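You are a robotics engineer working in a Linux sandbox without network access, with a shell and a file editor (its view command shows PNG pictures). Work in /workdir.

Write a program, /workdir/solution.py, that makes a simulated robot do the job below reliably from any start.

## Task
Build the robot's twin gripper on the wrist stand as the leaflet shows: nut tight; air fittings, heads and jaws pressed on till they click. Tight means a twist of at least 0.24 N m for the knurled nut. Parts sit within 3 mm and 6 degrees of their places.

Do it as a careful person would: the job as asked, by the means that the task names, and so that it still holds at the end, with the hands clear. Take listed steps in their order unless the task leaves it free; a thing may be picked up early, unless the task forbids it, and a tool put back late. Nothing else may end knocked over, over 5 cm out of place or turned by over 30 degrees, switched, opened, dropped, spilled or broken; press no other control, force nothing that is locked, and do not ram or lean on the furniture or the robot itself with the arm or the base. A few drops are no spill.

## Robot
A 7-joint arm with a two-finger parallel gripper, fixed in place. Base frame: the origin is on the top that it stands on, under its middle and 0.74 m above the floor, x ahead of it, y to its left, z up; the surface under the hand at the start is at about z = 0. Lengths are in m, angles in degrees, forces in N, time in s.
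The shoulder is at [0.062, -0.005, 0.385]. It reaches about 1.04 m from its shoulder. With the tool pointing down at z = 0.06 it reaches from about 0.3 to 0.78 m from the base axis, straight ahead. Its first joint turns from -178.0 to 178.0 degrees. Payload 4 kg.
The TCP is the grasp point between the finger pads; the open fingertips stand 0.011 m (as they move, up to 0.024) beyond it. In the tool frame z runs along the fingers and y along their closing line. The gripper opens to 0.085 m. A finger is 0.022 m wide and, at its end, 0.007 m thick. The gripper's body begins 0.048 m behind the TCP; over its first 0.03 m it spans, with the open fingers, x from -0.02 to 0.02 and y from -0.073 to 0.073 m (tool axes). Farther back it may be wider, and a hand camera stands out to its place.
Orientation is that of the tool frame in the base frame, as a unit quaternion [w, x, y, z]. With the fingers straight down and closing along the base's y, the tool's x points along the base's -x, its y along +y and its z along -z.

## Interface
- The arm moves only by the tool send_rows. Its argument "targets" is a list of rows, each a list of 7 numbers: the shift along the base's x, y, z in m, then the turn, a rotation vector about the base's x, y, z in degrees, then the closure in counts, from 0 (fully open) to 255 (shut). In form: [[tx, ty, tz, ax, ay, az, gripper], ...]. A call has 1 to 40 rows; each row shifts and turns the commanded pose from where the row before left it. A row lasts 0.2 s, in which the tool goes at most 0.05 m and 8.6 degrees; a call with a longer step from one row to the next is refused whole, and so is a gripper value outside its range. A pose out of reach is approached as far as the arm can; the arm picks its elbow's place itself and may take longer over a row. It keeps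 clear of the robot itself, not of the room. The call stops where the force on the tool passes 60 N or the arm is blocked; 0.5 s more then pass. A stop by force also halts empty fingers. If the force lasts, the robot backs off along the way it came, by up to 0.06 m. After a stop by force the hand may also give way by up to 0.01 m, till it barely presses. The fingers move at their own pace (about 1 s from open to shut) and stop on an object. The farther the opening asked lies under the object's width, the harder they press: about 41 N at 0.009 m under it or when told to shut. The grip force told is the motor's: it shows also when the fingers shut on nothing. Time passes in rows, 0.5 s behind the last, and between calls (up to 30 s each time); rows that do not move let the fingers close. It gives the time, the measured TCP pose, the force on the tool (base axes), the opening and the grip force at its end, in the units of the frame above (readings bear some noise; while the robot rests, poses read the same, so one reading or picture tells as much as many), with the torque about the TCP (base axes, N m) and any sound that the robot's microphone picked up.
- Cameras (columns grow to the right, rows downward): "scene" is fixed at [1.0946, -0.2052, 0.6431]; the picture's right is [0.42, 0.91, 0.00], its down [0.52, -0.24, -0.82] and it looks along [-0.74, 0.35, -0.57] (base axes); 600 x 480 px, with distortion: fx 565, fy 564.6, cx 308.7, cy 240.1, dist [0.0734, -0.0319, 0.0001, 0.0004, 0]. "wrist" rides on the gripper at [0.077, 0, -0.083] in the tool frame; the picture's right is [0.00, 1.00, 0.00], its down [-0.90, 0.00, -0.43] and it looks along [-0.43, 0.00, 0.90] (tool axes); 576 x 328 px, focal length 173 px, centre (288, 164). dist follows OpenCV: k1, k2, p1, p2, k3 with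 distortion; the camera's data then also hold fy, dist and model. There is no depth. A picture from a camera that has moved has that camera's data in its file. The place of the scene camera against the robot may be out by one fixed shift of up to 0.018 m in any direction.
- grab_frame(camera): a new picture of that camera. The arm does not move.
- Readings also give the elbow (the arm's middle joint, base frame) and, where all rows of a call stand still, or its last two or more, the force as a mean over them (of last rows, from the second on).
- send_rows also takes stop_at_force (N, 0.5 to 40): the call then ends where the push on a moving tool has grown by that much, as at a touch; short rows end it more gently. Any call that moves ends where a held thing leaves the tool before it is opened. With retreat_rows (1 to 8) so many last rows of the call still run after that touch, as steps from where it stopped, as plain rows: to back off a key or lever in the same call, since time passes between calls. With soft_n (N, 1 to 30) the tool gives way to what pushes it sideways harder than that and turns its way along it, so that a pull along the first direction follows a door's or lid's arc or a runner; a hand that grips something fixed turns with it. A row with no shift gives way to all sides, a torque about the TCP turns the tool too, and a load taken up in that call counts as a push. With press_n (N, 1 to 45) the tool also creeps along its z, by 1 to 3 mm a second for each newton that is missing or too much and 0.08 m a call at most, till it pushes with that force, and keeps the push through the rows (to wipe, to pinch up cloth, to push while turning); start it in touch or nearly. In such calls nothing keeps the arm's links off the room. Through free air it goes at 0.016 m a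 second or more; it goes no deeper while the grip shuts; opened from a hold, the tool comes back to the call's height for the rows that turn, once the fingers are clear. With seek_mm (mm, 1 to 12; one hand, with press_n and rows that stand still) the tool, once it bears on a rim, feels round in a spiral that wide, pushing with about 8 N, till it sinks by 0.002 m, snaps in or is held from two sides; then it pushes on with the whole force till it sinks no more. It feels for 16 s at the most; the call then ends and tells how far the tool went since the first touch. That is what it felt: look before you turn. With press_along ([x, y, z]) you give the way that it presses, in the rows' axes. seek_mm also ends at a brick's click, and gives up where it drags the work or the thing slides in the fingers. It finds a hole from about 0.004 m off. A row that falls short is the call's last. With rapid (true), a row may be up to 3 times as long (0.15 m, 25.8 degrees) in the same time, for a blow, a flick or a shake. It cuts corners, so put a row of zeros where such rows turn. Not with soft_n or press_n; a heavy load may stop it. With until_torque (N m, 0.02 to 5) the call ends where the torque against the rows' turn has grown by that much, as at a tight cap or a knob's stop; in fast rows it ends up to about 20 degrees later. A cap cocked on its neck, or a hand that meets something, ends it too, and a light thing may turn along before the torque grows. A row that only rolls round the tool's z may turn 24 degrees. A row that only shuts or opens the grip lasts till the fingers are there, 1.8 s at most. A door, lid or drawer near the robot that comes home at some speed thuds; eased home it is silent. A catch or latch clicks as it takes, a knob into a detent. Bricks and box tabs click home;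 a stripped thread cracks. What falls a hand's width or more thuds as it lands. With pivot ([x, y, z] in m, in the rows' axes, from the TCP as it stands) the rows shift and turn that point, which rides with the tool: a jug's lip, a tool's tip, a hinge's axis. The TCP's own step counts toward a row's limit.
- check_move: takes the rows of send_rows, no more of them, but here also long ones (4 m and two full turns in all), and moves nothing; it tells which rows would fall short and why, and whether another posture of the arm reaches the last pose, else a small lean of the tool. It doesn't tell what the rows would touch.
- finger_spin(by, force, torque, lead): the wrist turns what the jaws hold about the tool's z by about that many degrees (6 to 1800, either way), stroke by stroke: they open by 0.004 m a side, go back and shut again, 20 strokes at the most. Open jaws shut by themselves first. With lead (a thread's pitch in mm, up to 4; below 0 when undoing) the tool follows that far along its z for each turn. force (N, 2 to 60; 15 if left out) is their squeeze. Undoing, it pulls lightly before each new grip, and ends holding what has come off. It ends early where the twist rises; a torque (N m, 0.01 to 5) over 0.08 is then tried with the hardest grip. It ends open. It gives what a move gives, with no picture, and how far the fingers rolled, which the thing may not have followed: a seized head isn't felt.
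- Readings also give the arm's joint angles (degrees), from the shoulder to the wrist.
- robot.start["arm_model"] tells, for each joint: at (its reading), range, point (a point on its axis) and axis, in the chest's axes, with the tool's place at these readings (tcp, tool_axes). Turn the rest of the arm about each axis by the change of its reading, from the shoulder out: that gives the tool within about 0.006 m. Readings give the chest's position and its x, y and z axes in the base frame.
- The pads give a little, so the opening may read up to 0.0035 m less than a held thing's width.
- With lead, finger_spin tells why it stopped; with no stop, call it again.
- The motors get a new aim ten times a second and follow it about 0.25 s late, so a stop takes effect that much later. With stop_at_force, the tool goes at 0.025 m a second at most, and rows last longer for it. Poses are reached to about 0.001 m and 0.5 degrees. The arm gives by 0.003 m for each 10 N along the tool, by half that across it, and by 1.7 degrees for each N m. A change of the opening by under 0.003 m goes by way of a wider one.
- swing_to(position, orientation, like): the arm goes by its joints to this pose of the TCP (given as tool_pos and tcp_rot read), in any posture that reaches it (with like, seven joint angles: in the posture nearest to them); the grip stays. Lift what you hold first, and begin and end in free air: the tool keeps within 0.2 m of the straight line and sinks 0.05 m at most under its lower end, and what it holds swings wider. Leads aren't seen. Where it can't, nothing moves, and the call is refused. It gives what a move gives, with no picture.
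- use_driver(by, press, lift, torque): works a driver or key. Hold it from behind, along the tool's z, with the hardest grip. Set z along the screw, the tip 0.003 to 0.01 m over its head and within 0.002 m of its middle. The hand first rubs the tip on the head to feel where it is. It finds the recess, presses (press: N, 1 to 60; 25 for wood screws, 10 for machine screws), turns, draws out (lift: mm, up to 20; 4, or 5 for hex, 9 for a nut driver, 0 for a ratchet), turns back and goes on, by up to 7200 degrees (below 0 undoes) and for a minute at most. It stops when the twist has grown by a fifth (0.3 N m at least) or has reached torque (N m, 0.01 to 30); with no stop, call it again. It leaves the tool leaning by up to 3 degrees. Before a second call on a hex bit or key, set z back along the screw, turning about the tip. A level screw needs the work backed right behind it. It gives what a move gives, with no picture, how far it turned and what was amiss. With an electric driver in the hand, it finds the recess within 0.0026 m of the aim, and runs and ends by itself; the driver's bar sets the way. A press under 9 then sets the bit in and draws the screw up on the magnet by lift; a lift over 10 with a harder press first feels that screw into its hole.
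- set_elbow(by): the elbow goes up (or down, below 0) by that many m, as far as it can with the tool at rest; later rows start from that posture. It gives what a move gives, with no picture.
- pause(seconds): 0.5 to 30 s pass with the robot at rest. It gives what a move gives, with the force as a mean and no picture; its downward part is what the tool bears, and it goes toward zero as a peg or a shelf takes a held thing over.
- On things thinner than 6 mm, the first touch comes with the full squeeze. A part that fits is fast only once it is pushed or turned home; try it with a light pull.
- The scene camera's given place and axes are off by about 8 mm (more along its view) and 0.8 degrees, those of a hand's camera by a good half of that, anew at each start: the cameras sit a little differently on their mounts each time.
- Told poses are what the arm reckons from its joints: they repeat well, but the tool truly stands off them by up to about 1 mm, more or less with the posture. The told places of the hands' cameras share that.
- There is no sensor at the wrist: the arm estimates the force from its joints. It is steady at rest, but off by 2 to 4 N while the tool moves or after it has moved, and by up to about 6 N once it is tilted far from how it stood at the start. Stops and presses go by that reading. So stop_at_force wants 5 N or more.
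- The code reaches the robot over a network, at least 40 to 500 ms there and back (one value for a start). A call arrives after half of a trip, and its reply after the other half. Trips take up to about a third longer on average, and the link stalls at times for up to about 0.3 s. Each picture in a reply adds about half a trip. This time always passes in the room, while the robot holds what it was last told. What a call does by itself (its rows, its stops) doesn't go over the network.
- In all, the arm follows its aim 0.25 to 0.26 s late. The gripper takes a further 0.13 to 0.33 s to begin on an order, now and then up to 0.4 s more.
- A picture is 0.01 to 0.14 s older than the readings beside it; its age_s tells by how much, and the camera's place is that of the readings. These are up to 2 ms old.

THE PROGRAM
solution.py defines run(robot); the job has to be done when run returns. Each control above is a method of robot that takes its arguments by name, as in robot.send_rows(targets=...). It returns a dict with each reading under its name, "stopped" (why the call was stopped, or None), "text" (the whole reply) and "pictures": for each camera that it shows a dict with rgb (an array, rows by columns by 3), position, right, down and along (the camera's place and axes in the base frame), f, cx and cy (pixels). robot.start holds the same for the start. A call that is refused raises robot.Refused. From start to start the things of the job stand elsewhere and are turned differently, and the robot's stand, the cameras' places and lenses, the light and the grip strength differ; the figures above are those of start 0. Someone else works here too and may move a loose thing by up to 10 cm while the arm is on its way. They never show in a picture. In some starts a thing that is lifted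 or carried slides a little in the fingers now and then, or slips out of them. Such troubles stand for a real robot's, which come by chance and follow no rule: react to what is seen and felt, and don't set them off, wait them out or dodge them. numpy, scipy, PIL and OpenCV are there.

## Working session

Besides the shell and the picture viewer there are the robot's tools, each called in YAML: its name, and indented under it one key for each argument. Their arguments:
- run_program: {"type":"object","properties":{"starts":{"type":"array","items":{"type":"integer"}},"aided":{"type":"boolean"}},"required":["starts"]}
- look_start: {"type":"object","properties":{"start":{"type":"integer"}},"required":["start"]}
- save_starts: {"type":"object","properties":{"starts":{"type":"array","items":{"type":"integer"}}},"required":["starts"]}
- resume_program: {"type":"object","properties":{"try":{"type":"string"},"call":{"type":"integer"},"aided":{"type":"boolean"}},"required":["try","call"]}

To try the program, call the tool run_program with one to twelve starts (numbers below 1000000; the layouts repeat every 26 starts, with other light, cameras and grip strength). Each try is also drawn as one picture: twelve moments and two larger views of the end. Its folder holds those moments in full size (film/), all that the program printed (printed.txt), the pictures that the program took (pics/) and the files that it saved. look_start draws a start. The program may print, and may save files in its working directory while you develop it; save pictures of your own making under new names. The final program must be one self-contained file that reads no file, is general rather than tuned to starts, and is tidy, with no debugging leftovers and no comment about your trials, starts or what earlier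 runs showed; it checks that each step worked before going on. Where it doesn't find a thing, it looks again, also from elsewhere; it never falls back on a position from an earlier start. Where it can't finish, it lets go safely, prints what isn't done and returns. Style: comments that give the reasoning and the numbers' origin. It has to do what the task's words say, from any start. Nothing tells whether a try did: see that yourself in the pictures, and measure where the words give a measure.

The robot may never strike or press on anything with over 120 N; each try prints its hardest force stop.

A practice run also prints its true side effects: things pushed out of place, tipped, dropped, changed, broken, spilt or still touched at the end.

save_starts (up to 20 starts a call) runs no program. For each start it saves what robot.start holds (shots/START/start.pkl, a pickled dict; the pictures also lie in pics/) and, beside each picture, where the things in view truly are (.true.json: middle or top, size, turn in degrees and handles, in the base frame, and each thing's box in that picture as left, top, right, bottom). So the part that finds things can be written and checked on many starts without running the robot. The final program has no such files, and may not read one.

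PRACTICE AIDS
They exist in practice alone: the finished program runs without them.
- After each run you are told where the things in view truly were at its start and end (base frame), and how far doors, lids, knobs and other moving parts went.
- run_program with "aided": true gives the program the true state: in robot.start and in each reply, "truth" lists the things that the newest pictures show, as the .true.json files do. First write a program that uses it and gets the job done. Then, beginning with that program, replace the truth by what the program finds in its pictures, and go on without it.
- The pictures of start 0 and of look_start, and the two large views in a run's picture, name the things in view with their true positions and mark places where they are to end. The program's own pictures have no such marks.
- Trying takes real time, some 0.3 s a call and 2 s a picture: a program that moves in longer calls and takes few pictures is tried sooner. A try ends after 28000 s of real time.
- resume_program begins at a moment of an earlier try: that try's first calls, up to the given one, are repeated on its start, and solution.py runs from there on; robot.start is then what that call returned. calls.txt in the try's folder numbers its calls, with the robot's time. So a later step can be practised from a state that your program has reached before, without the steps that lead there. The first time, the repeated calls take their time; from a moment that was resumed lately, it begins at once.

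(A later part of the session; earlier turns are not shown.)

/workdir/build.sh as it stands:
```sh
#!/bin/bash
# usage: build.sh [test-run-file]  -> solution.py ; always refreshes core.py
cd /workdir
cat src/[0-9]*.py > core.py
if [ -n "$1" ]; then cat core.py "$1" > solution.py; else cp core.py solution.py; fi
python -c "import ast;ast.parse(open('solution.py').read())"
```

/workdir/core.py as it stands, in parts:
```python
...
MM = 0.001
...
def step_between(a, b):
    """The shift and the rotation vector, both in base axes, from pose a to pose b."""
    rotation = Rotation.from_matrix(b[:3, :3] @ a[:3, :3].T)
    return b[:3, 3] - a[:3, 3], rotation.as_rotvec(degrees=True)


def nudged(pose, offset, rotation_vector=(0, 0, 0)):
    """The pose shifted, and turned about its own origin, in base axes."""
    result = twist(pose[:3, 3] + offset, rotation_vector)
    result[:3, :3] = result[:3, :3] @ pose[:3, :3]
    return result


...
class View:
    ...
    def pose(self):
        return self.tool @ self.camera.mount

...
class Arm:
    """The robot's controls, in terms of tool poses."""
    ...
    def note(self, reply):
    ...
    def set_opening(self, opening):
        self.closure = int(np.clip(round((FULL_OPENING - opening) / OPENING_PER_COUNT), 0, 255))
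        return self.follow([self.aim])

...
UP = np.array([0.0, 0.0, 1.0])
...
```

```bash
cd /workdir; cut -c1-330 runs/016_start144/log.txt | head -170
```

```text
[27 40s] calibrated 0.8755791782666995
[31 58s] STEP thick dowel cpu 15
[35 67s] confirm v9 thick dowel [448.7 398.1   0. ] moved [-0. -0.  0.] err (array([0.6, 0.1, 0. ]), 0) cost 1.6 lean 0 spin -1 seat True w16 off0
[38 72s] closed 15.9 None F [-1.2  0.2  2.7]
[40 75s] held v10 [-0.1  0.6  0.7] 0.77 err before (array([ 0.3,  0.2, -0.6]), 0)
[40 75s] seat v10 [-0.7 -0.3 -0.  -0. ] 0.86 held err (array([-0. , -0.2, -0.5]), 0)
[42 80s]   * send_rows {'stop_at_force': 8} stopped in row 13: the force on the tool changed by as much as was asked; the commanded pose now lies on the row's line, as far along as the tool got None
[42 80s] push [-0.5 -0.2 -0.2] aim [ 0.   0.  -0.2] F [-0.9  0.   3.7]  15.9
[45 83s] height v11 [-0.2  0.5 -1.7] 0.77 err (array([ 0.9, -0.6,  0. ]), 0)
[45 83s] STEP thin dowel cpu 17
[48 88s] confirm v12 thin dowel [163.5 241.5   0. ] moved [-0.3 -0.5  0. ] err (array([ 0.2, -0. ,  0. ]), 0) cost 2.1 lean 5 spin -6 seat True w12 off0
[51 93s] closed 12.0 None F [-0.6 -0.5  2.5]
[53 97s] held v13 [0.8 0.4 0.6] 0.79 err before (array([0.2, 0.2, 0.6]), 0)
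[53 97s] seat v13 [-0.2 -0.5  0.3 -0.1] 0.84 held err (array([ 0.1, -0.1, -0.1]), 0)
[55 102s]   * send_rows {'stop_at_force': 8} stopped in row 13: the force on the tool changed by as much as was asked; the commanded pose now lies on the row's line, as far along as the tool got None
[55 102s] push [ 0.5 -0.6 -0.7] aim [ 0.   0.  -0.8] F [-0.6 -1.5  2.2]  12.0
[58 104s] height v14 [ 0.3  0.  -0.7] 0.72 err (array([-0.1, -0.3,  0. ]), 0)
[58 104s] STEP carrier bar cpu 19
[61 112s] confirm v15 carrier bar [658.9 444.6   0.1] moved [-0.9  0.8  0. ] err (array([ 0. ,  0.5, -0.4]), -0.2) cost 1.6 lean 10 spin 11 seat True w44 off0
[64 118s] closed 44.1 None F [-1.2  0.2  1.4]
[66 123s] held v16 [3.9 0.4 1. ] 0.82 err before (array([ 1. , -0.2,  3.3]), -0.1)
[66 123s] seat v16 [-0.3 -0.1  0.   0.4] 0.96 held err (array([ 0.8, -0.4, -0.7]), -0.1)
[68 124s] held v17 [0. 0. 0.] 0.81 err before (array([ 0.1, -0.2,  0. ]), 0.4)
[68 124s] seat v17 [-0.4 -0.3  0.1  0.6] 0.96 held err (array([ 0.1, -0.2,  0. ]), 0.4)
[70 131s]   * send_rows {'stop_at_force': 8} stopped in row 24: the force on the tool changed by as much as was asked; the commanded pose now lies on the row's line, as far along as the tool got None
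[70 131s] push [ 0.2  0.5 -0.6] aim [ 0.   0.  -0.6] F [ 0.4  0.  -1. ]  44.1
[73 133s] height v18 [ 0.1  0.8 -0.5] 0.78 err (array([-0.1, -0.5, -0.5]), -0.2)
[73 133s] STEP thick washer cpu 23
[76 138s] confirm v19 thick washer [400.7 126.5   0.1] moved [0.1 0.2 0. ] err (array([ 0.9, -0.3,  0.1]), 0) cost 1.8 lean 0 spin -5 seat True w30 off0
[79 143s] closed 30.0 None F [-0.9 -0.8  1. ]
[81 147s] held v20 [1.5 1.2 1.5] 0.88 err before (array([ 0.2,  0.1, -0.2]), 0)
[81 147s] seat v20 [-0.6 -0.4 -0.5  0.4] 0.86 held err (array([-0.5, -0.6, -1.7]), 0)
[83 148s] held v21 [0.3 0.3 0.3] 0.86 err before (array([-0.4, -1. , -1.9]), 0)
[83 148s] seat v21 [-0.7 -0.6 -0.3  0.4] 0.87 held err (array([-0.6, -1.2, -2.2]), 0)
[85 151s]   * send_rows {'stop_at_force': 8} stopped in row 8: the force on the tool changed by as much as was asked; the commanded pose now lies on the row's line, as far along as the tool got None
[85 151s] push [-0.3 -0.2 21.2] aim [ 0.   0.  21.2] F [0.1 0.7 0.7]  30.0
[87 156s] push [-0.2 -0.4 -1.5] aim [ 0.  0. -3.] F [-2.  -4.1  6.3]  30.0
[90 159s] height v22 [-0.3  0.5 -1.4] 0.77 err (array([-0.1, -0.5,  0. ]), 0)
[90 159s] STEP knurled nut cpu 24
[93 162s] confirm v23 knurled nut [253.  237.7   0.1] moved [0.4 0.3 0. ] err (array([0.4, 1. , 0.1]), 0) cost 0.7 lean 0 spin -6 seat True w35.5 off0
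[96 168s] closed 35.7 None F [ 0.6 -0.6  1.9]
[98 172s] held v24 [ 0.2  0.3 -0.9] 0.84 err before (array([1. , 1.3, 0.6]), 0)
[98 172s] seat v24 [-0.7 -0.7 -0.6  0.4] 0.87 held err (array([0.7, 1. , 0.4]), 0)
[100 175s]   * send_rows {'stop_at_force': 8} stopped in row 6: the force on the tool changed by as much as was asked; the commanded pose now lies on the row's line, as far along as the tool got None
[100 175s] push [ 0.4 -0.   3.8] aim [0.  0.  3.8] F [-2.  -1.4  0.1]  35.7
[102 179s]   * send_rows {'stop_at_force': 12} stopped in row 7: the force on the tool changed by as much as was asked; the commanded pose now lies on the row's line, as far along as the tool got None
[102 179s] push [-0.5 -0.5  0.4] aim [0.  0.  0.3] F [-0.4 -0.4  2.7]  35.7
[107 183s] seat v25 [-0.7 -0.6 -0.4  0.4] 0.89 held err (array([ 0.9, -0.5,  0. ]), 0)
[109 253s] text t: 253.0 | tool_pos: [0.3859, 0.3221, 0.1185] | tcp_rot: [0.005, -0.127, 0.992, 0.0] | wrist_force: [0.4, -0.6, 2.5] | mean force: [-0.09, -0.77, 2.06] | wrist_torque: [-0.1, 0.07, 0.08] | width: 0.054 | finger_force: 0.0 | joint angles: [74.1, 50.8, 46.5, 105.8, -50.6, 46.1, -166.1] | elbow: [0.1571, 0.315, 0.64
[110 315s] text t: 315.1 | tool_pos: [0.3858, 0.3221, 0.1167] | tcp_rot: [0.004, -0.123, 0.992, -0.004] | wrist_force: [-2.3, -0.6, 0.8] | mean force: [-2.65, -0.44, 0.44] | wrist_torque: [0.09, -0.21, 0.02] | width: 0.054 | finger_force: 0.1 | joint angles: [74.6, 51.5, 47.2, 105.3, -50.8, 46.9, -166.7] | elbow: [0.1549, 0.318,
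[111 371s]   * finger_spin {'by': 1800, 'force': 15, 'torque': 0.3, 'lead': 1.5} the twist at the wrist rose to the torque asked for None
[111 371s] text t: 371.2 | tool_pos: [0.3855, 0.3229, 0.1144] | tcp_rot: [0.006, 0.713, -0.701, 0.011] | wrist_force: [-0.7, 0.2, 2.1] | mean force: [-0.18, 0.01, 2.07] | wrist_torque: [-0.07, -0.14, -0.08] | width: 0.054 | finger_force: 0.0 | joint angles: [64.4, 46.5, 29.1, 104.1, -32.1, 38.4, -106.0] | elbow: [0.199, 0.2739, 
[115 375s] height v26 [ 0.1 -0.9  2.9] 0.86 err (array([ 0.9, -0.5,  0. ]), 0)
[115 375s] STEP air fitting cpu 25
[119 382s] confirm v27 air fitting [125.2 442.1   0. ] moved [-0.4  0.1  0. ] err (array([ 0.8,  0.2, -0.4]), 0) cost 0.7 lean 0 spin -67 seat True w15 off0
[122 387s] closed 15.3 None F [1.  0.8 3.1]
[124 392s] held v28 [1.1 0.8 1.4] 0.82 err before (array([ 0.3, -0.2, -0.1]), 0)
[124 392s] seat v28 [-0.9 -1.4 -0.2  0.4] 0.9 held err (array([-0.3, -0. , -1.2]), 0)
[126 393s] held v29 [0.9 0.8 0.2] 0.88 err before (array([-0.6, -0.1, -0.7]), 0)
[126 393s] seat v29 [-0.5 -1.9 -0.3  0.4] 0.86 held err (array([-1.3,  0.1, -1.7]), 0)
[128 396s]   * send_rows {'stop_at_force': 8} stopped in row 8: the force on the tool changed by as much as was asked; the commanded pose now lies on the row's line, as far along as the tool got None
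[128 396s] push [-0.2  0.1  6. ] aim [0. 0. 6.] F [-1.5  0.9  0.1]  15.3
[130 400s]   * send_rows {'stop_at_force': 12} None snap
[130 400s] push [-0.4  0.3 -1.5] aim [ 0.  0. -3.] F [-1.6 -2.3  4.1] snap 15.3
[133 402s] height v30 [-0.2  1.4  0.9] 0.83 err (array([ 1. , -1.8, -0.5]), 0)
[133 402s] STEP air fitting cpu 25
[136 406s] confirm v31 air fitting [257.1 306.2   0. ] moved [-0.1 -0.2  0. ] err (array([ 0. ,  0. , -0.4]), 0) cost 0.6 lean 0 spin -57 seat True w15 off0
[139 411s] closed 17.7 None F [-1.5  0.   1.8]
[141 414s] PRINT Trying again: the grasp on the air fitting failed.
[150 424s] confirm v34 air fitting [256.9 306.2   0. ] moved [0.2 0.2 0. ] err (array([ 0.2,  0.3, -0.4]), 0) cost 0.6 lean 0 spin -12 seat True w15 off0
[153 429s] closed 17.1 None F [-1.4 -0.1  2.3]
[155 432s] held v35 [0.9 0.6 0.6] 0.81 err before (array([ 1. , -0.1, -0.4]), 0)
[155 432s] seat v35 [-1.3  0.5 -0.5  0.2] 0.81 held err (array([ 0.6, -0.3, -1.2]), 0)
[157 436s]   * send_rows {'stop_at_force': 8} stopped in row 11: the force on the tool changed by as much as was asked; the commanded pose now lies on the row's line, as far along as the tool got None
[157 436s] push [-0.3  0.   0.7] aim [0.  0.  0.6] F [-0.6 -2.1  3.3]  17.1
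[159 439s]   * send_rows {'stop_at_force': 12} None snap
[159 439s] push [-0.  -0.7 -0.1] aim [ 0.  0. -3.] F [-2.3 -3.9  9.6] snap 17.1
[160 440s]   * send_rows {} None pop
[162 442s] height v36 [ 0.5  0.4 -0.4] 0.82 err (array([-0.3, -0.1, -0.5]), 0)
[162 442s] STEP blue gripper head cpu 26
[166 448s] confirm v37 blue gripper head [467.1 223.9   0. ] moved [63.6 60.4  0. ] err (array([ 0.7,  0.3, -0.5]), -0.1) cost 2.5 lean 5 spin -79 seat True w42 off0
[169 450s] confirm v38 blue gripper head [530.7 284.3   0. ] moved [-0. -0.  0.] err (array([ 0.6,  0.3, -0.5]), -0.2) cost 2.4 lean 5 spin -88 seat True w42 off0
[172 457s] closed 42.0 None F [-0.4  1.3  2. ]
[174 460s] held v39 [ 0.9  0.9 -0.3] 0.77 err before (array([ 0.1,  0.4, -0.4]), -0.3)
[174 460s] seat v39 [-0.9 -1.3 -0.2  0.5] 0.93 held err (array([-0.6,  1. , -1.3]), -0.3)
[176 464s]   * send_rows {'stop_at_force': 8} stopped in row 8: the force on the tool changed by as much as was asked; the commanded pose now lies on the row's line, as far along as the tool got None
[176 464s] push [0.1 0.7 5.4] aim [0.  0.  5.4] F [-0.4 -0.2 -0.1]  42.0
[178 468s]   * send_rows {'stop_at_force': 12} stopped in row 6: the force on the tool changed by as much as was asked; the commanded pose now lies on the row's line, as far along as the tool got None
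[178 468s] push [-0.4 -0.3  4.8] aim [0.  0.  4.8] F [-1.2 -0.6 -1.7]  42.0
[180 471s] push [0.3 0.3 0.4] aim [ 0.  0. -3.] F [-2.2 -1.6  6.2]  42.0
[182 475s]   * send_rows {'press_n': 12, 'seek_mm': 4, 'press_along': [0, 0, -1]} stopped in row 10: it sank and bears again, or is held from two sides; the commanded pose is now the measured one snap
[182 475s] text t: 475.2 | tool_pos: [0.4307, 0.3757, 0.1133] | tcp_rot: [-0.016, 0.924, -0.379, -0.04] | wrist_force: [-1.4, -1.7, -1.6] | mean force: [-2.85, -2.19, 4.73] | wrist_torque: [0.16, -0.1, -0.17] | width: 0.042 | finger_force: 27.4 | joint angles: [44.7, 49.5, 4.1, 89.2, -12.1, 42.3, -77.6] | elbow: [0.291, 0.221, 0
[182 475s] push [-0.9 -0.2 -0.7] aim [-0.9 -0.2 -0.7] F [-1.4 -1.7 -1.6] snap 42.0
[185 478s] height v40 [-0.4  1.7 -0.2] 0.84 err (array([ 0.8, -0.8, -0.5]), -0.2)
[185 478s] STEP orange gripper head cpu 27
[190 485s] confirm v41 orange gripper head [163.6 125.9   0. ] moved [-0.3 -0.4  0. ] err (array([ 0.3,  0.5, -0.5]), 0.0) cost 6.3 lean 35 spin -39 seat True w42 off0
[193 491s] closed 42.0 None F [0.2 0.4 1.9]
[196 496s] held v42 [2.9 0.8 5.1] 0.43 err before (array([ 0.4, -0. ,  6.2]), -0.3)
[196 496s] seat v42 [-1.2 -0.3 -0.1  0.6] 0.81 held err (array([0.2, 0.2, 3.5]), -0.3)
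[198 498s] held v43 [-0.4  0.7  1.3] 0.44 err before (array([ 0. , -0.3,  3.8]), 0.4)
[198 498s] seat v43 [-1.3 -0.5  0.1  0.3] 0.77 held err (array([-0.3,  0.1,  4.2]), 0.4)
[200 501s]   * send_rows {'stop_at_force': 8} stopped in row 5: the force on the tool changed by as much as was asked; the commanded pose now lies on the row's line, as far along as the tool got None
[200 501s] push [-0.7  0.7 13.9] aim [ 0.   0.  12.9] F [ 0.5  0.7 -1.8]  42.0
[202 504s]   * send_rows {'stop_at_force': 12} stopped in row 8: the force on the tool changed by as much as was asked; the commanded pose now lies on the row's line, as far along as the tool got None
[202 504s] push [ 0.9 -0.8  9.6] aim [0.  0.  9.5] F [ 0.8 -0.8 -2.2]  42.0
[204 508s]   * send_rows {'stop_at_force': 16} stopped in row 10: the force on the tool changed by as much as was asked; the commanded pose now lies on the row's line, as far along as the tool got snap
[204 508s] push [-0.5  0.   4.3] aim [0.  0.  4.2] F [1.3 0.3 0.3] snap 42.0
[207 511s] height v44 [ 0.1  1.3 -0.3] 0.82 err (array([-0.1, -0.1, -0.5]), -0.2)
[207 511s] STEP black vee jaw cpu 28
[212 518s] confirm v45 black vee jaw [655.  528.4   0. ] moved [ 0.3 -0.   0. ] err (array([ 0.2, -0.6,  0. ]), -0.8) cost 2.5 lean 20 spin -33 seat True w28 off0
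[215 524s] closed 27.9 None F [-2.6 -0.9  1.4]
[219 530s] held v46 [0.8 0.5 0.3] 0.76 err before (array([ 0.8,  0. , -0.5]), -0.3)
[219 530s] seat v46 [-0.8 -0.9  0.   0.4] 0.86 held err (array([ 0.4,  0.4, -1.3]), -0.3)
[221 534s]   * send_rows {'stop_at_force': 8} stopped in row 8: the force on the tool changed by as much as was asked; the commanded pose now lies on the row's line, as far along as the tool got None
[221 534s] push [0.1 0.3 7.6] aim [0.  0.  7.7] F [-1.4 -0.8  2.8]  27.9
[223 538s]   * send_rows {'stop_at_force': 12} stopped in row 9: the force on the tool changed by as much as was asked; the commanded pose now lies on the row's line, as far along as the tool got snap
[223 538s] push [-0.8 -0.2 -0.6] aim [ 0.   0.  -0.6] F [-2.3  0.2  0.7] snap 27.9
[226 540s] height v47 [-0.2  1.3  0.9] 0.85 err (array([ 1.1, -1. ,  0. ]), -0.2)
[226 540s] STEP black vee jaw cpu 28
[230 545s] confirm v48 black vee jaw [528.7 486.8   0. ] moved [-1.   0.6  0. ] err (array([0.7, 0.4, 0. ]), -0.1) cost 1.0 lean 0 spin -57 seat True w28 off0
[233 551s] closed 27.9 None F [-1.8 -0.4  2. ]
[235 554s] held v49 [0.4 1.1 0.3] 0.61 err before (array([-0.1,  0.3, -0.1]), -0.2)
[235 554s] seat v49 [-1.3 -1.8 -0.3  0.2] 0.76 held err (array([-0.9,  1.1, -0.5]), -0.2)
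[237 559s]   * send_rows {'stop_at_force': 8} stopped in row 12: the force on the tool changed by as much as was asked; the commanded pose now lies on the row's line, as far along as the tool got snap
[237 559s] push [-0.4  0.2 -0. ] aim [ 0.  0. -0.] F [ 0.6  0.7 -1. ] snap 27.9
[240 561s] height v50 [0.8 0.9 3.1] 0.68 err (array([ 0.6, -1.7,  0. ]), -0.2)
[240 561s] STEP white vee jaw cpu 29
[245 568s] confirm v51 white vee jaw [313.3 -86.1   0. ] moved [1.3 0.3 0. ] err (array([ 0.5, -0.7,  0. ]), -1.5) cost 4.1 lean 15 spin 25 seat True w18 off0
[248 574s] closed 18.0 None F [ 0.  -0.8  3.4]
[251 580s] held v52 [ 0.3  0.5 -0.2] 0.91 err before (array([ 0.8, -0.2,  0.3]), 0.7)
[251 580s] seat v52 [-0.5  0.2 -0.3  0.1] 0.76 held err (array([ 0.5, -0.5, -0. ]), 0.7)
[253 585s]   * send_rows {'stop_at_force': 8} stopped in row 11: the force on the tool changed by as much as was asked; the commanded pose now lies on the row's line, as far along as the tool got snap
[253 585s] push [-0.1 -0.3  0.7] aim [0.  0.  0.8] F [-0.3 -0.9  2.1] snap 18.0
[256 587s] height v53 [0.6 0.1 0.3] 0.93 err (array([ 0.2, -0.2,  0. ]), -0.2)
[256 587s] STEP white vee jaw cpu 29
[260 592s] confirm v54 white vee jaw [230.9 447.    0. ] moved [-0.5  0.1  0. ] err (array([0.4, 1.1, 0. ]), -0.5) cost 1.1 lean 0 spin -67 seat True w28 off0
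[263 598s] closed 27.9 None F [0.2 0.7 2.4]
[265 603s] held v55 [1.5 1.1 1. ] 0.79 err before (array([-0.2,  0.3, -0.5]), -0.0)
[265 603s] seat v55 [-1.2 -0.3 -0.3 -0.2] 0.78 held err (array([-1. ,  1.1, -2. ]), -0.0)
[267 607s]   * send_rows {'stop_at_force': 8} stopped in row 11: the force on the tool changed by as much as was asked; the commanded pose now lies on the row's line, as far along as the tool got snap, pop
[267 607s] push [ 0.1 -0.1 -1.2] aim [ 0.   0.  -1.2] F [-0.5 -0.3 -1.3] snap, pop 27.9
[269 609s] push [ 0.2  0.1 -0.6] aim [ 0.  0. -3.] F [-1.1 -0.9  5.1] snap, pop 27.9
[271 612s] push [-0.1  0.  -0.8] aim [ 0.  0. -3.] F [-0.6 -0.7  5.3] snap, pop 27.9
[273 631s] text t: 631.2 | tool_pos: [0.3574, 0.2527, 0.1515] | tcp_rot: [-0.003, 0.918, -0.397, -0.006] | wrist_force: [-0.8, -2.0, 9.2] | mean force: [-0.74, -0.39, 9.27] | wrist_torque: [-0.27, -0.05, -0.11] | width: 0.0279 | finger_force: 27.9 | joint angles: [48.0, 34.0, 11.9, 116.8, -14.7, 30.6, -72.2] | elbow: [0.222, 0.1
[273 631s] push [-1.8 -0.  -1.9] aim [-1.8 -0.  -1.9] F [-0.8 -2.   9.2] snap, pop 27.9
[276 634s] held v56 [-0.8  0.1  1.4] 0.76 err before (array([-0.4,  1. , -2.2]), 0.2)
[276 634s] seat v56 [-0.5 -0.6  0.1 -0.3] 0.41 held err (array([-0.5,  1. , -1.5]), 0.2)
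[278 636s] held v57 [0.  0.  0.1] 0.78 err before (array([-0.9,  1.6, -1.2]), -0.3)
[278 636s] seat v57 [-1.3  0.5 -0.1 -0.2] 0.39 held err (array([-1. ,  1.6, -1.2]), -0.3)
[280 640s] push [ 0.2 -0.2 -0.9] aim [ 0.  0. -3.] F [ 0.4 -1.1  3.4]  27.9
[282 644s] push [ 0.2 -0.4 -1.2] aim [ 0.  0. -3.] F [-0.1  1.5  3.8]  27.9
[284 646s] push [-0.1  0.2 -1.2] aim [ 0.  0. -3.] F [-2.5  1.4  2. ]  27.9
[286 665s] text t: 664.8 | tool_pos: [0.36, 0.2534, 0.1516] | tcp_rot: [-0.006, 0.923, -0.384, -0.027] | wrist_force: [-6.5, -2.7, 8.4] | mean force: [-0.67, -0.86, 6.02] | wrist_torque: [-0.1, 0.0, -0.16] | width: 0.0279 | finger_force: 27.7 | joint angles: [44.8, 34.5, 10.0, 115.4, -16.2, 32.6, -67.8] | elbow: [0.2339, 0.1648,
[286 665s] push [-0.4  2.3 -1.2] aim [-0.4  2.3 -1.2] F [-6.5 -2.7  8.4]  27.9
[289 668s] held v58 [-0.1  0.2  0.9] 0.77 err before (array([-0.1,  0.9, -1.3]), -0.4)
[289 668s] seat v58 [-0.7 -0.3  0.   0.2] 0.32 held err (array([-0.2,  1. , -1.2]), -0.4)
[291 669s] held v59 [0.1 0.1 0.1] 0.77 err before (array([-0.5,  1.4, -1.5]), -0.1)
[291 669s] seat v59 [-1.2 -0.8  0.2 -0.3] 0.38 held err (array([-0.5,  1.4, -1.5]), -0.1)
[293 674s] push [ 0.4 -0.2 -1. ] aim [ 0.  0. -3.] F [-0.3 -0.1  4.8]  27.9
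[295 676s] push [ 0.1  0.2 -1.2] aim [ 0.  0. -3.] F [ 0.  -1.1  4.3]  27.9
[297 679s] push [-0.2  0.1 -1. ] aim [ 0.  0. -3.] F [-0.5 -2.2  3.4]  27.9
[299 698s] text t: 697.7 | tool_pos: [0.3598, 0.2526, 0.151] | tcp_rot: [-0.014, 0.925, -0.379, -0.029] | wrist_force: [-2.0, 0.4, 7.6] | mean force: [-0.85, -0.95, 5.86] | wrist_torque: [-0.2, -0.05, 0.06] | width: 0.0279 | finger_force: 27.8 | joint angles: [43.7, 34.3, 9.2, 116.2, -17.1, 31.5, -65.7] | elbow: [0.236, 0.16, 0.
[299 698s] push [ 0.1  0.3 -2. ] aim [ 0.1  0.3 -2. ] F [-2.   0.4  7.6]  27.9
[300 700s] PRINT Trying again: the white vee jaw won't go into its seat.
[302 704s] held v60 [-4.4 -0.4 -0.8] 0.39 err before (array([ -2.4,   1.4, -13.8]), 0.2)
[304 708s]   * send_rows {'stop_at_force': 6} stopped in row 4: the force on the tool changed by as much as was asked; the commanded pose now lies on the row's line, as far along as the tool got pop
[309 712s] confirm v61 white vee jaw [260. 440.   0.] moved None err None cost 1.0 lean 0 spin -86 seat True w28 off0
[344 775s] PRINT Trying again: the white vee jaw is nowhere to be seen.
[371 826s] PRINT Trying again: the white vee jaw is nowhere to be seen.
[412 894s] PRINT Trying again: the white vee jaw is nowhere to be seen.
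```

View /workdir/runs/016_start144/film.png

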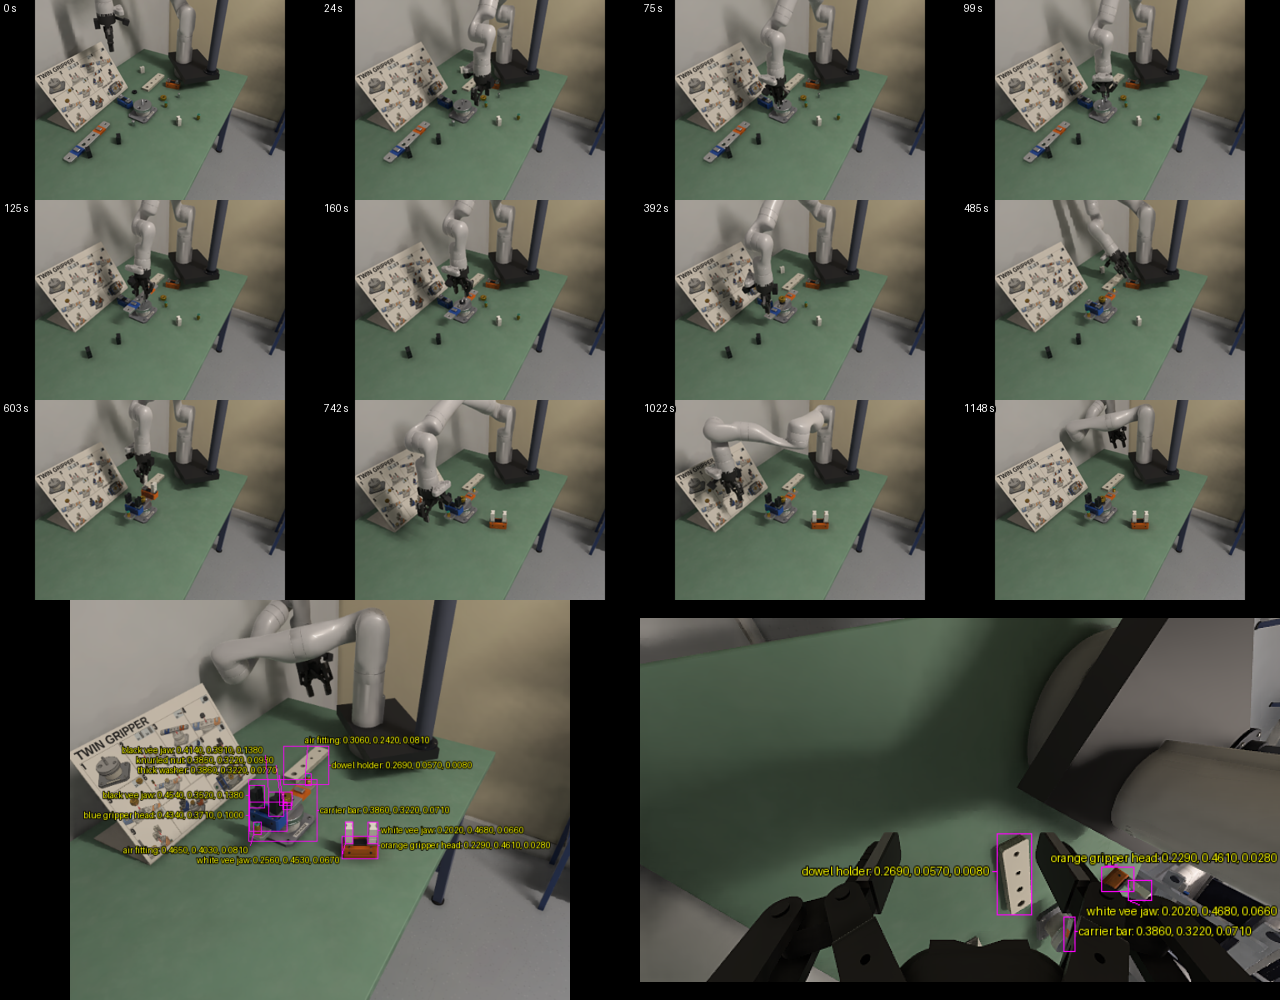

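```bash
cd /workdir; cat > src/t_snap.py <<'E'


def run(robot):
    np.set_printoptions(precision=1,suppress=True,linewidth=200)
    arm=Arm(robot); arm.closure=255
    def go(p,**k):
        arm.sounds=''
        path=[arm.aim,p,p,p,p]
        rows=[[*map(float,np.concatenate(step_between(a,b))),255] for a,b in zip(path,path[1:])]
        r=robot.send_rows(targets=rows,**k); arm.note(r); arm.aim=p
        if r['stopped']: print('STOP',r['stopped'])
        return r
    def show(tag,r):
        o,w=step_between(P0,arm.pose); a,aw=step_between(P0,arm.aim)
        print(tag,'aim',a*1000,aw,'pose',o*1000,w,'F',np.array(r['mean force']),'T',np.round(r['wrist_torque'],2).tolist(),arm.sounds)
    P0=arm.pose.copy()
    # commanded pose is 1.5 mm under the measured one at this moment
    arm.aim=nudged(P0,[0,0,-0.0015])
    r=go(P0); show('rest',r)
    def resnap():
        for lift in (0,0.004,0.012):
            if lift: r=go(nudged(P0,UP*lift)); show(' lifted',r)
            r=go(nudged(P0,UP*0.001))
            if 'snap' in arm.sounds: show(' resnap',r); go(P0); return True
            for d in np.arange(0,5.1,0.5):
                r=go(nudged(P0,UP*-d*MM))
                if arm.sounds: show(' resnap',r); r=go(P0); show(' rest',r); return True
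            show(' no resnap',r); go(P0)
        return False
    for name,v,w,n in (('up',[0,0,.0007],[0,0,0],12),('x',[.0005,0,0],[0,0,0],8),('y',[0,-.0005,0],[0,0,0],8),('rx',[0,0,0],[.5,0,0],8),('rz',[0,0,0],[0,0,.7],8),('down',[0,0,-.001],[0,0,0],10)):
        prev=None
        for i in range(1,n+1):
            r=go(nudged(P0,np.array(v)*i,np.array(w)*i))
            if arm.sounds or i==n or i%3==0: show(name,r)
            if arm.sounds: break
        popped='pop' in arm.sounds
        r=go(P0); show(' back',r)
        if popped and 'snap' not in arm.sounds and not resnap(): break
E
./build.sh src/t_snap.py; sed -n 126,132p runs/016_start144/calls.txt | cut -c1-200; for n in 145 146 147; do echo == $n; cut -c1-260 runs/016_start$n/log.txt | grep -v "^ \|Traceback" | sed -n '14,30p'; done
```

```text
126 392.8 s grab_frame
127 394.2 s send_rows
128 396.4 s send_rows
129 397.6 s send_rows
130 399.7 s send_rows
131 400.9 s send_rows
132 402.1 s send_rows
== 145
[54 104s] seat v12 [-0.2 -0.3 -0.5 -0. ] 0.87 held err (array([-0.9, -0.8,  0. ]), 0)
[56 109s]   * send_rows {'stop_at_force': 8} stopped in row 12: the force on the tool changed by as much as was asked; the commanded pose now lies on the row's line, as far along as the tool got None
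[56 109s] push [0.4 0.2 0.9] aim [0. 0. 1.] F [ 1.4 -1.4  2.2]  12.0
[59 112s] height v13 [ 0.2 -0.2  0.6] 0.83 err (array([-0.8, -0.8,  0. ]), 0)
[59 112s] STEP carrier bar cpu 20
[66 142s] confirm v14 air fitting [469.7 242.9   0. ] moved None err None cost 6.8 lean 5 spin -29 seat False w15 off0
[75 157s] confirm v16 air fitting [470.  242.6   0. ] moved None err None cost 6.8 lean 0 spin -31 seat False w15 off0
[84 172s] confirm v18 air fitting [470.  242.9   0. ] moved None err None cost 6.8 lean 0 spin -31 seat False w15 off0
[93 187s] confirm v20 air fitting [469.8 242.5   0. ] moved None err None cost 6.8 lean 5 spin -29 seat False w15 off0
[102 202s] confirm v22 air fitting [469.8 242.7   0. ] moved None err None cost 6.8 lean 5 spin -29 seat False w15 off0
[102 202s] PRINT Trying again: the air fitting doesn't stay where it is seen.
[111 217s] confirm v24 air fitting [469.8 242.7   0. ] moved None err None cost 6.8 lean 5 spin -29 seat False w15 off0
[120 232s] confirm v26 air fitting [469.8 242.9   0. ] moved None err None cost 6.8 lean 5 spin -29 seat False w15 off0
[129 246s] confirm v28 air fitting [470.1 242.6   0. ] moved None err None cost 6.7 lean 0 spin -31 seat False w15 off0
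[138 261s] confirm v30 air fitting [469.9 243.1   0. ] moved None err None cost 6.8 lean 5 spin -29 seat False w15 off0
[147 276s] confirm v32 air fitting [470.  242.8   0. ] moved None err None cost 6.7 lean 0 spin -31 seat False w15 off0
[147 276s] PRINT Trying again: the air fitting doesn't stay where it is seen.
== 146
[54 106s]   * send_rows {'stop_at_force': 8} stopped in row 13: the force on the tool changed by as much as was asked; the commanded pose now lies on the row's line, as far along as the tool got None
[54 106s] push [-0.   0.5  0.6] aim [0.  0.  0.6] F [2.3 0.  1.9]  11.5
[57 108s] height v13 [ 0.2 -0.2  0. ] 0.87 err (array([0.3, 0. , 0. ]), 0)
[57 108s] STEP carrier bar cpu 18
[60 118s] confirm v14 black vee jaw [571.8 320.9   0. ] moved [-0.2 -0.   0. ] err (array([ 0.6, -0.1,  0. ]), -0.4) cost 6.5 lean 5 spin 30 seat False w28 off0
[63 124s] closed 28.0 None F [ 0.5  0.1 -1.1]
[64 128s]   * send_rows {} stopped in row 13: the held thing left the tool; the commanded pose is now the measured one None
[64 128s] PRINT Trying again: the black vee jaw slipped out of the fingers.
[69 134s] PRINT Trying again: there is no way to grasp the black vee jaw where it is.
[69 134s] PRINT Trying again: there is no way to grasp the black vee jaw where it is.
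[69 134s] PRINT Trying again: there is no way to grasp the black vee jaw where it is.
[69 134s] PRINT Trying again: there is no way to grasp the black vee jaw where it is.
[69 134s] PRINT Trying again: there is no way to grasp the black vee jaw where it is.
[69 134s] PRINT Trying again: there is no way to grasp the black vee jaw where it is.
[69 134s] PRINT Trying again: there is no way to grasp the black vee jaw where it is.
<run_path>.Trouble: the black vee jaw couldn't be fitted

== 147
[61 126s] PRINT Trying again: the thin dowel slipped out of the fingers.
[96 184s] PRINT Trying again: the thin dowel is nowhere to be seen.
[137 256s] PRINT Trying again: the thin dowel is nowhere to be seen.
[167 306s] PRINT Trying again: there is no way to grasp the thin dowel where it is.
[167 306s] PRINT Trying again: there is no way to grasp the thin dowel where it is.
[167 306s] PRINT Trying again: there is no way to grasp the thin dowel where it is.
[167 306s] PRINT Trying again: there is no way to grasp the thin dowel where it is.
[167 306s] PRINT Trying again: there is no way to grasp the thin dowel where it is.
<run_path>.Trouble: the thin dowel couldn't be fitted
```

resume_program:
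  try: "016_start144"
  call: 130
  aided: true

```text
start 144: the program ran to its end; ended at 473 s after 54 calls; force stops 0; side effects: grip air is still touched; picture: runs/017_start144/film.png
truly, at the start (base frame, m): thick dowel middle [0.448, 0.398, 0.016], turned -167.0 degrees; thin dowel middle [0.163, 0.241, 0.016], turned 93.0 degrees; carrier bar middle [0.658, 0.445, 0.011], turned -133.0 degrees; thick washer middle [0.4, 0.127, 0.005], turned 76.0 degrees; knurled nut middle [0.253, 0.237, 0.011], turned -56.0 degrees; air fitting middle [0.257, 0.306, 0.019], turned 144.0 degrees; air fitting middle [0.124, 0.442, 0.019], turned 143.0 degrees; blue gripper head middle [0.467, 0.224, 0.028], turned -143.0 degrees; black vee jaw middle [0.527, 0.487, 0.022], turned -98.0 degrees; black vee jaw middle [0.655, 0.529, 0.022], turned -78.0 degrees; orange gripper head middle [0.163, 0.125, 0.028], turned 57.0 degrees; white vee jaw middle [0.23, 0.446, 0.022], turned -88.0 degrees; white vee jaw middle [0.314, -0.085, 0.022], turned -166.0 degrees; leaflet middle [0.645, 0.157, 0.133], turned -134.0 degrees; dowel holder middle [0.269, 0.057, 0.008], turned -135.0 degrees
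truly, at the end (base frame, m): thick dowel middle [0.407, 0.344, 0.063], turned -167.0 degrees; carrier bar middle [0.386, 0.322, 0.071], turned -135.0 degrees; thick washer middle [0.386, 0.322, 0.077], turned 107.0 degrees; knurled nut middle [0.385, 0.322, 0.093], turned -68.0 degrees; air fitting middle [0.257, 0.306, 0.019], turned 144.0 degrees; air fitting middle [0.465, 0.403, 0.081], turned 105.0 degrees; blue gripper head middle [0.467, 0.224, 0.028], turned -143.0 degrees; black vee jaw middle [0.527, 0.487, 0.022], turned -98.0 degrees; black vee jaw middle [0.655, 0.529, 0.022], turned -78.0 degrees; orange gripper head middle [0.163, 0.125, 0.028], turned 57.0 degrees; white vee jaw middle [0.23, 0.446, 0.022], turned -88.0 degrees; white vee jaw middle [0.314, -0.085, 0.022], turned -166.0 degrees; leaflet middle [0.645, 0.157, 0.133], turned -134.0 degrees; dowel holder middle [0.269, 0.057, 0.008], turned -135.0 degrees
.   0.  -1.5] [0. 0. 0.] pose [-0.2 -0.3  0. ] [-0.  -0.1 -0. ] F [-1.1 -1.6  5.1] T [0.15, 0.01, -0.03] snap
 rest aim [0. 0. 0.] [0. 0. 0.] pose [-0.2 -0.3  0. ] [ 0.1 -0.  -0.1] F [-1.8 -0.1  0.1] T [0.26, 0.13, 0.02] 
x aim [1.5 0.  0. ] [0. 0. 0.] pose [-0.1 -0.3  0. ] [ 0.1  0.2 -0.1] F [-3.6  1.3  0. ] T [0.09, 0.04, 0.0] 
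x aim [3. 0. 0.] [0. 0. 0.] pose [ 0.1 -0.3  0. ] [0.1 0.5 0. ] F [-6.8 -0.1  1. ] T [0.17, 0.03, 0.04] 
x aim [4. 0. 0.] [0. 0. 0.] pose [ 0.1 -0.3  0. ] [0.1 0.5 0. ] F [-6.8 -0.5  0.4] T [0.14, 0.08, -0.05] 
 back aim [0. 0. 0.] [0. 0. 0.] pose [ 0.  -0.3  0. ] [0.  0.2 0. ] F [-3.1  1.1 -0.2] T [0.05, -0.12, 0.07] 
y aim [ 0.  -0.5  0. ] [0. 0. 0.] pose [ 0.6 -0.4  1.6] [ 0.1  0.2 -0.1] F [-2.5  1.1  1.1] T [0.03, 0.23, -0.02] pop
 back aim [0. 0. 0.] [0. 0. 0.] pose [ 0.6 -0.4  1.6] [ 0.1  0.2 -0.1] F [-2.3  1.2  1.5] T [-0.02, 0.25, 0.0] 
 resnap aim [ 0.   0.  -1.5] [0. 0. 0.] pose [ 0.  -0.1 -0.1] [0.  0.1 0. ] F [-1.3 -0.4  4.6] T [0.14, 0.0, -0.09] snap
 rest aim [0. 0. 0.] [0. 0. 0.] pose [ 0.  -0.1 -0.1] [0.  0.1 0. ] F [-2.1  1.4  0.9] T [0.16, -0.01, -0.12] 
rx aim [0. 0. 0.] [1.5 0.  0. ] pose [ 0.1 -0.5 -0.1] [ 1.2  0.3 -0. ] F [-2.7  2.2 -0.5] T [-0.23, 0.07, -0.02] 
rx aim [0. 0. 0.] [ 3. -0. -0.] pose [ 0.  -0.9 -0.2] [1.9 0.2 0.1] F [-1.2 -2.6 -1.4] T [-0.45, 0.15, 0.09] 
rx aim [0. 0. 0.] [ 4. -0. -0.] pose [ 0.2 -1.4  0. ] [ 3.1  0.1 -0.3] F [-2.8 -4.  -0.3] T [-0.35, -0.04, -0.05] 
 back aim [0. 0. 0.] [0. 0. 0.] pose [-0.1 -0.3  0.2] [ 0.2 -0.  -0.1] F [-2.9 -3.2  0.6] T [0.22, 0.02, -0.09] 
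rz aim [0. 0. 0.] [0.  0.  2.1] pose [ 0.6 -0.3  0.4] [0.1 0.2 1.7] F [-2.2 -0.4  0.4] T [0.14, -0.2, -0.27] pop
 back aim [0. 0. 0.] [0. 0. 0.] pose [ 0.3 -0.1  1.6] [ 0.1 -0.2 -0.2] F [-1.1  0.7  1.9] T [0.01, 0.0, 0.03] 
 resnap aim [ 0.   0.  -1.5] [0. 0. 0.] pose [-0.1 -0.1  0.4] [-0.  -0.1 -0.2] F [-0.1 -0.9  5.7] T [0.09, 0.12, 0.07] snap
 rest aim [0. 0. 0.] [0. 0. 0.] pose [ 0.  -0.1  0.4] [-0.  -0.1 -0.2] F [-1.7 -0.1  3.3] T [0.08, -0.02, 0.13] 
down aim [ 0.  0. -1.] [0. 0. 0.] pose [ 0.4 -0.4  0.3] [-0.   0.  -0.2] F [-2.4  0.3  3.5] T [-0.01, -0.13, -0.02] pop
 back aim [0. 0. 0.] [0. 0. 0.] pose [ 0.4 -0.3  0.3] [-0.  -0.1 -0.2] F [-1.4  0.1  3.3] T [-0.02, -0.16, 0.0] 
 resnap aim [ 0.   0.  -1.5] [0. 0. 0.] pose [ 0.1 -0.4  0.4] [-0.  -0.1 -0.1] F [-0.9  0.2  6. ] T [-0.1, -0.05, -0.08] snap
 rest aim [0. 0. 0.] [0. 0. 0.] pose [ 0.1 -0.4  0.4] [-0.   0.  -0.2] F [-1.7  1.2  3.6] T [-0.04, 0.1, -0.15]
```

```bash
cd /workdir; head -12 runs/017_start144/printed.txt; sed -n 125,145p runs/017_start144/calls.txt; ls runs/017_start144
```

```text
rest aim [0. 0. 0.] [0. 0. 0.] pose [ 0.  -0.1  0. ] [ 0.1 -0.  -0.1] F [-2.5 -0.7  0.7] T [0.16, 0.06, 0.1] 
up aim [0.  0.  1.4] [0. 0. 0.] pose [ 0.5 -0.5  2.1] [ 0.1  0.1 -0.1] F [-3.1  1.2  1. ] T [-0.24, -0.04, -0.05] pop
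 back aim [0. 0. 0.] [0. 0. 0.] pose [ 0.3 -0.4  1.2] [ 0.1 -0.  -0.1] F [-0.9  0.8  1.4] T [-0.16, 0.15, 0.04] 
 resnap aim [ 0.   0.  -1.5] [0. 0. 0.] pose [-0.2 -0.3  0. ] [-0.  -0.1 -0. ] F [-1.1 -1.6  5.1] T [0.15, 0.01, -0.03] snap
 rest aim [0. 0. 0.] [0. 0. 0.] pose [-0.2 -0.3  0. ] [ 0.1 -0.  -0.1] F [-1.8 -0.1  0.1] T [0.26, 0.13, 0.02] 
x aim [1.5 0.  0. ] [0. 0. 0.] pose [-0.1 -0.3  0. ] [ 0.1  0.2 -0.1] F [-3.6  1.3  0. ] T [0.09, 0.04, 0.0] 
x aim [3. 0. 0.] [0. 0. 0.] pose [ 0.1 -0.3  0. ] [0.1 0.5 0. ] F [-6.8 -0.1  1. ] T [0.17, 0.03, 0.04] 
x aim [4. 0. 0.] [0. 0. 0.] pose [ 0.1 -0.3  0. ] [0.1 0.5 0. ] F [-6.8 -0.5  0.4] T [0.14, 0.08, -0.05] 
 back aim [0. 0. 0.] [0. 0. 0.] pose [ 0.  -0.3  0. ] [0.  0.2 0. ] F [-3.1  1.1 -0.2] T [0.05, -0.12, 0.07] 
y aim [ 0.  -0.5  0. ] [0. 0. 0.] pose [ 0.6 -0.4  1.6] [ 0.1  0.2 -0.1] F [-2.5  1.1  1.1] T [0.03, 0.23, -0.02] pop
 back aim [0. 0. 0.] [0. 0. 0.] pose [ 0.6 -0.4  1.6] [ 0.1  0.2 -0.1] F [-2.3  1.2  1.5] T [-0.02, 0.25, 0.0] 
 resnap aim [ 0.   0.  -1.5] [0. 0. 0.] pose [ 0.  -0.1 -0.1] [0.  0.1 0. ] F [-1.3 -0.4  4.6] T [0.14, 0.0, -0.09] snap
125 392.7 s send_rows
126 392.8 s grab_frame
127 394.2 s send_rows
128 396.4 s send_rows
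129 397.6 s send_rows
130 399.7 s send_rows
131 401.1 s send_rows
132 402.4 s send_rows
133 403.8 s send_rows
134 405.2 s send_rows
135 406.5 s send_rows
136 407.9 s send_rows
137 409.2 s send_rows
138 410.6 s send_rows
139 412.0 s send_rows
140 413.3 s send_rows
141 414.7 s send_rows
142 416.1 s send_rows
143 417.5 s send_rows
144 418.9 s send_rows
145 420.2 s send_rows
calls.txt
film
film.png
printed.txt
solution.py
```

```bash
cd /workdir; cat > src/t_snap.py <<'E'


def run(robot):
    np.set_printoptions(precision=1,suppress=True,linewidth=200)
    arm=Arm(robot); arm.closure=255
    def go(p,**k):
        arm.sounds=''
        path=[arm.aim,p,p,p,p]
        rows=[[*map(float,np.concatenate(step_between(a,b))),arm.closure] for a,b in zip(path,path[1:])]
        r=robot.send_rows(targets=rows,**k); arm.note(r); arm.aim=p
        if r['stopped']: print('STOP',r['stopped'])
        return r
    def show(tag,r):
        o,w=step_between(P0,arm.pose); a,aw=step_between(P0,arm.aim)
        print(tag,'aim %.1f'%(a[2]*1000),'pose',o*1000,'F',np.array(r['mean force']),arm.sounds)
    P0=arm.pose.copy()
    arm.aim=nudged(P0,[0,0,-0.0015])
    for z in (4,8,14,20,14,8): show('free',go(nudged(P0,UP*z*MM)))
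    for k in range(2):
        z=4
        while z>-5:
            r=go(nudged(P0,UP*z*MM)); show('down',r); z-=0.5
            if arm.sounds: break
        while z<6:
            z+=0.5; r=go(nudged(P0,UP*z*MM)); show('up',r)
            if arm.sounds: break
    for d in (-2,-4,-3,-2,-4):
        go(nudged(P0,UP*4*MM)); show('press',go(nudged(P0,UP*d*MM)))
        arm.sounds=''; arm.set_opening(0.021); print('open',arm.sounds,step_between(P0,arm.pose)[0]*1000)
        go(nudged(P0,UP*-1*MM))
        arm.sounds=''; arm.set_opening(0); print('shut',arm.sounds,step_between(P0,arm.pose)[0]*1000)
        show('pull',go(nudged(P0,UP*4*MM)))
E
./build.sh src/t_snap.py
```

```text
(no output)
```

resume_program:
  try: "016_start144"
  call: 130
  aided: true

```text
start 144: the program ran to its end; ended at 500 s after 74 calls; force stops 0; side effects: grip air is still touched; picture: runs/018_start144/film.png
truly, at the start (base frame, m): thick dowel middle [0.448, 0.398, 0.016], turned -167.0 degrees; thin dowel middle [0.163, 0.241, 0.016], turned 93.0 degrees; carrier bar middle [0.658, 0.445, 0.011], turned -133.0 degrees; thick washer middle [0.4, 0.127, 0.005], turned 76.0 degrees; knurled nut middle [0.253, 0.237, 0.011], turned -56.0 degrees; air fitting middle [0.257, 0.306, 0.019], turned 144.0 degrees; air fitting middle [0.124, 0.442, 0.019], turned 143.0 degrees; blue gripper head middle [0.467, 0.224, 0.028], turned -143.0 degrees; black vee jaw middle [0.527, 0.487, 0.022], turned -98.0 degrees; black vee jaw middle [0.655, 0.529, 0.022], turned -78.0 degrees; orange gripper head middle [0.163, 0.125, 0.028], turned 57.0 degrees; white vee jaw middle [0.23, 0.446, 0.022], turned -88.0 degrees; white vee jaw middle [0.314, -0.085, 0.022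], turned -166.0 degrees; leaflet middle [0.645, 0.157, 0.133], turned -134.0 degrees; dowel holder middle [0.269, 0.057, 0.008], turned -135.0 degrees
truly, at the end (base frame, m): thick dowel middle [0.407, 0.344, 0.063], turned -167.0 degrees; carrier bar middle [0.386, 0.322, 0.071], turned -135.0 degrees; thick washer middle [0.386, 0.322, 0.077], turned 107.0 degrees; knurled nut middle [0.385, 0.322, 0.093], turned -68.0 degrees; air fitting middle [0.257, 0.306, 0.019], turned 144.0 degrees; air fitting middle [0.465, 0.403, 0.085], turned 106.0 degrees; blue gripper head middle [0.467, 0.224, 0.028], turned -143.0 degrees; black vee jaw middle [0.527, 0.487, 0.022], turned -98.0 degrees; black vee jaw middle [0.655, 0.529, 0.022], turned -78.0 degrees; orange gripper head middle [0.163, 0.125, 0.028], turned 57.0 degrees; white vee jaw middle [0.23, 0.446, 0.022], turned -88.0 degrees; white vee jaw middle [0.314, -0.085, 0.022], turned -166.0 degrees; leaflet middle [0.645, 0.157, 0.133], turned -134.0 degrees; dowel holder middle [0.269, 0.057, 0.008], turned -135.0 degrees
3] F [ 0.3 -0.3  1.4] 
down aim 0.0 pose [ 0.3 -0.4  1.3] F [ 0.5 -0.2  1.3] 
down aim -0.5 pose [ 0.4 -0.3  1.1] F [ 0.  -0.1  3.7] 
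down aim -1.0 pose [ 0.4 -0.3  1. ] F [ 0.2 -0.3  3.6] 
down aim -1.5 pose [-0.2 -0.3 -0.1] F [-0.9  0.2  4.2] snap
up aim -1.5 pose [-0.2 -0.3 -0.1] F [-1.7  0.2  4.3] 
up aim -1.0 pose [-0.2 -0.3 -0.1] F [-1.9  1.   2.1] 
up aim -0.5 pose [-0.2 -0.3 -0.1] F [-2.3  1.   2.1] 
up aim 0.0 pose [-0.2 -0.3 -0.1] F [-2.8  1.3 -0.1] 
up aim 0.5 pose [-0.1 -0.3 -0.1] F [-2.3  0.9 -1.2] 
up aim 1.0 pose [ 0.4 -0.5  2. ] F [-3.1  1.1  1.3] pop
down aim 4.0 pose [ 0.3 -0.5  5. ] F [-1.2  1.1  0.7] 
down aim 3.5 pose [ 0.1 -0.3  3.9] F [-0.4 -0.4  1.2] 
down aim 3.0 pose [ 0.1 -0.3  3.9] F [-0.3 -0.4  1.5] 
down aim 2.5 pose [ 0.1 -0.5  2.7] F [-0.6 -0.4  0.8] 
down aim 2.0 pose [ 0.1 -0.5  2.7] F [-0.8 -0.7  0.6] 
down aim 1.5 pose [ 0.1 -0.5  2.7] F [-0.5 -0.5  0.7] 
down aim 1.0 pose [ 0.1 -0.5  1.7] F [-0.5  0.8  2.9] 
down aim 0.5 pose [ 0.2 -0.5  1.7] F [-0.4  0.5  2.6] 
down aim 0.0 pose [ 0.  -0.4  1.1] F [-1.1  0.2  3. ] 
down aim -0.5 pose [ 0.  -0.5  1.1] F [-1.1  0.2  3.4] 
down aim -1.0 pose [ 0.  -0.4  1. ] F [-1.5 -0.1  4.8] 
down aim -1.5 pose [-0.2 -0.2 -0.1] F [-1.8 -0.5  5.1] snap
up aim -1.5 pose [-0.2 -0.2 -0.1] F [-2.1 -0.6  4.9] 
up aim -1.0 pose [-0.2 -0.2 -0.1] F [-3.   0.2  2.9] 
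up aim -0.5 pose [-0.2 -0.2 -0.1] F [-3.7  0.2  2.7] 
up aim 0.0 pose [-0.2 -0.2 -0.1] F [-3.2  1.3  0.9] 
up aim 0.5 pose [-0.2 -0.2 -0.1] F [-3.2  1.4  1.1] 
up aim 1.0 pose [-0.2 -0.2 -0.1] F [-2.6  1.8 -0.7] 
up aim 1.5 pose [-0.2 -0.2 -0.1] F [-2.5  1.9 -0.7] 
up aim 2.0 pose [ 0.4 -0.4  2.7] F [-2.7  1.1 -0.3] pop
press aim -2.0 pose [-0.2 -0.1  0. ] F [-2.5 -1.6  5. ] snap
open  [ 0.7 -0.4 -1.3]
shut  [ 0.9 -0.6  0. ]
pull aim 4.0 pose [ 0.8 -0.5  4.8] F [-0.5  0.3  0.3] pop
press aim -4.0 pose [ 0.9 -0.5 -0.3] F [-1.4 -2.1  7.7] snap
open  [ 0.8 -0.6 -0.4]
shut  [ 0.9 -0.5 -0.4]
pull aim 4.0 pose [ 0.7 -0.6  4.4] F [-1.  -0.2  1.3] pop
press aim -3.0 pose [ 0.7 -0.5 -0.4] F [-0.8 -0.9  4.6] snap
open  [ 0.7 -0.4 -2.7]
shut  [ 0.7 -0.4 -0.6]
pull aim 4.0 pose [ 0.6 -0.5  4. ] F [-0.2 -0.5  0.4] pop
press aim -2.0 pose [ 0.8 -0.4 -0.6] F [-0.8 -1.2  4.7] snap
open pop [ 0.5 -0.5 -1.6]
shut snap [ 0.7 -0.3 -0.7]
pull aim 4.0 pose [ 0.8 -0.4  4.1] F [-0.1  0.2  1.1] pop
press aim -4.0 pose [ 0.8 -0.3 -0.8] F [-0.6 -0.3  7. ] snap
open  [ 0.7 -0.3 -0.8]
shut  [ 0.5 -0.2  0.2]
pull aim 4.0 pose [0.7 0.  4.7] F [-0.2 -0.  -0.3] pop
```

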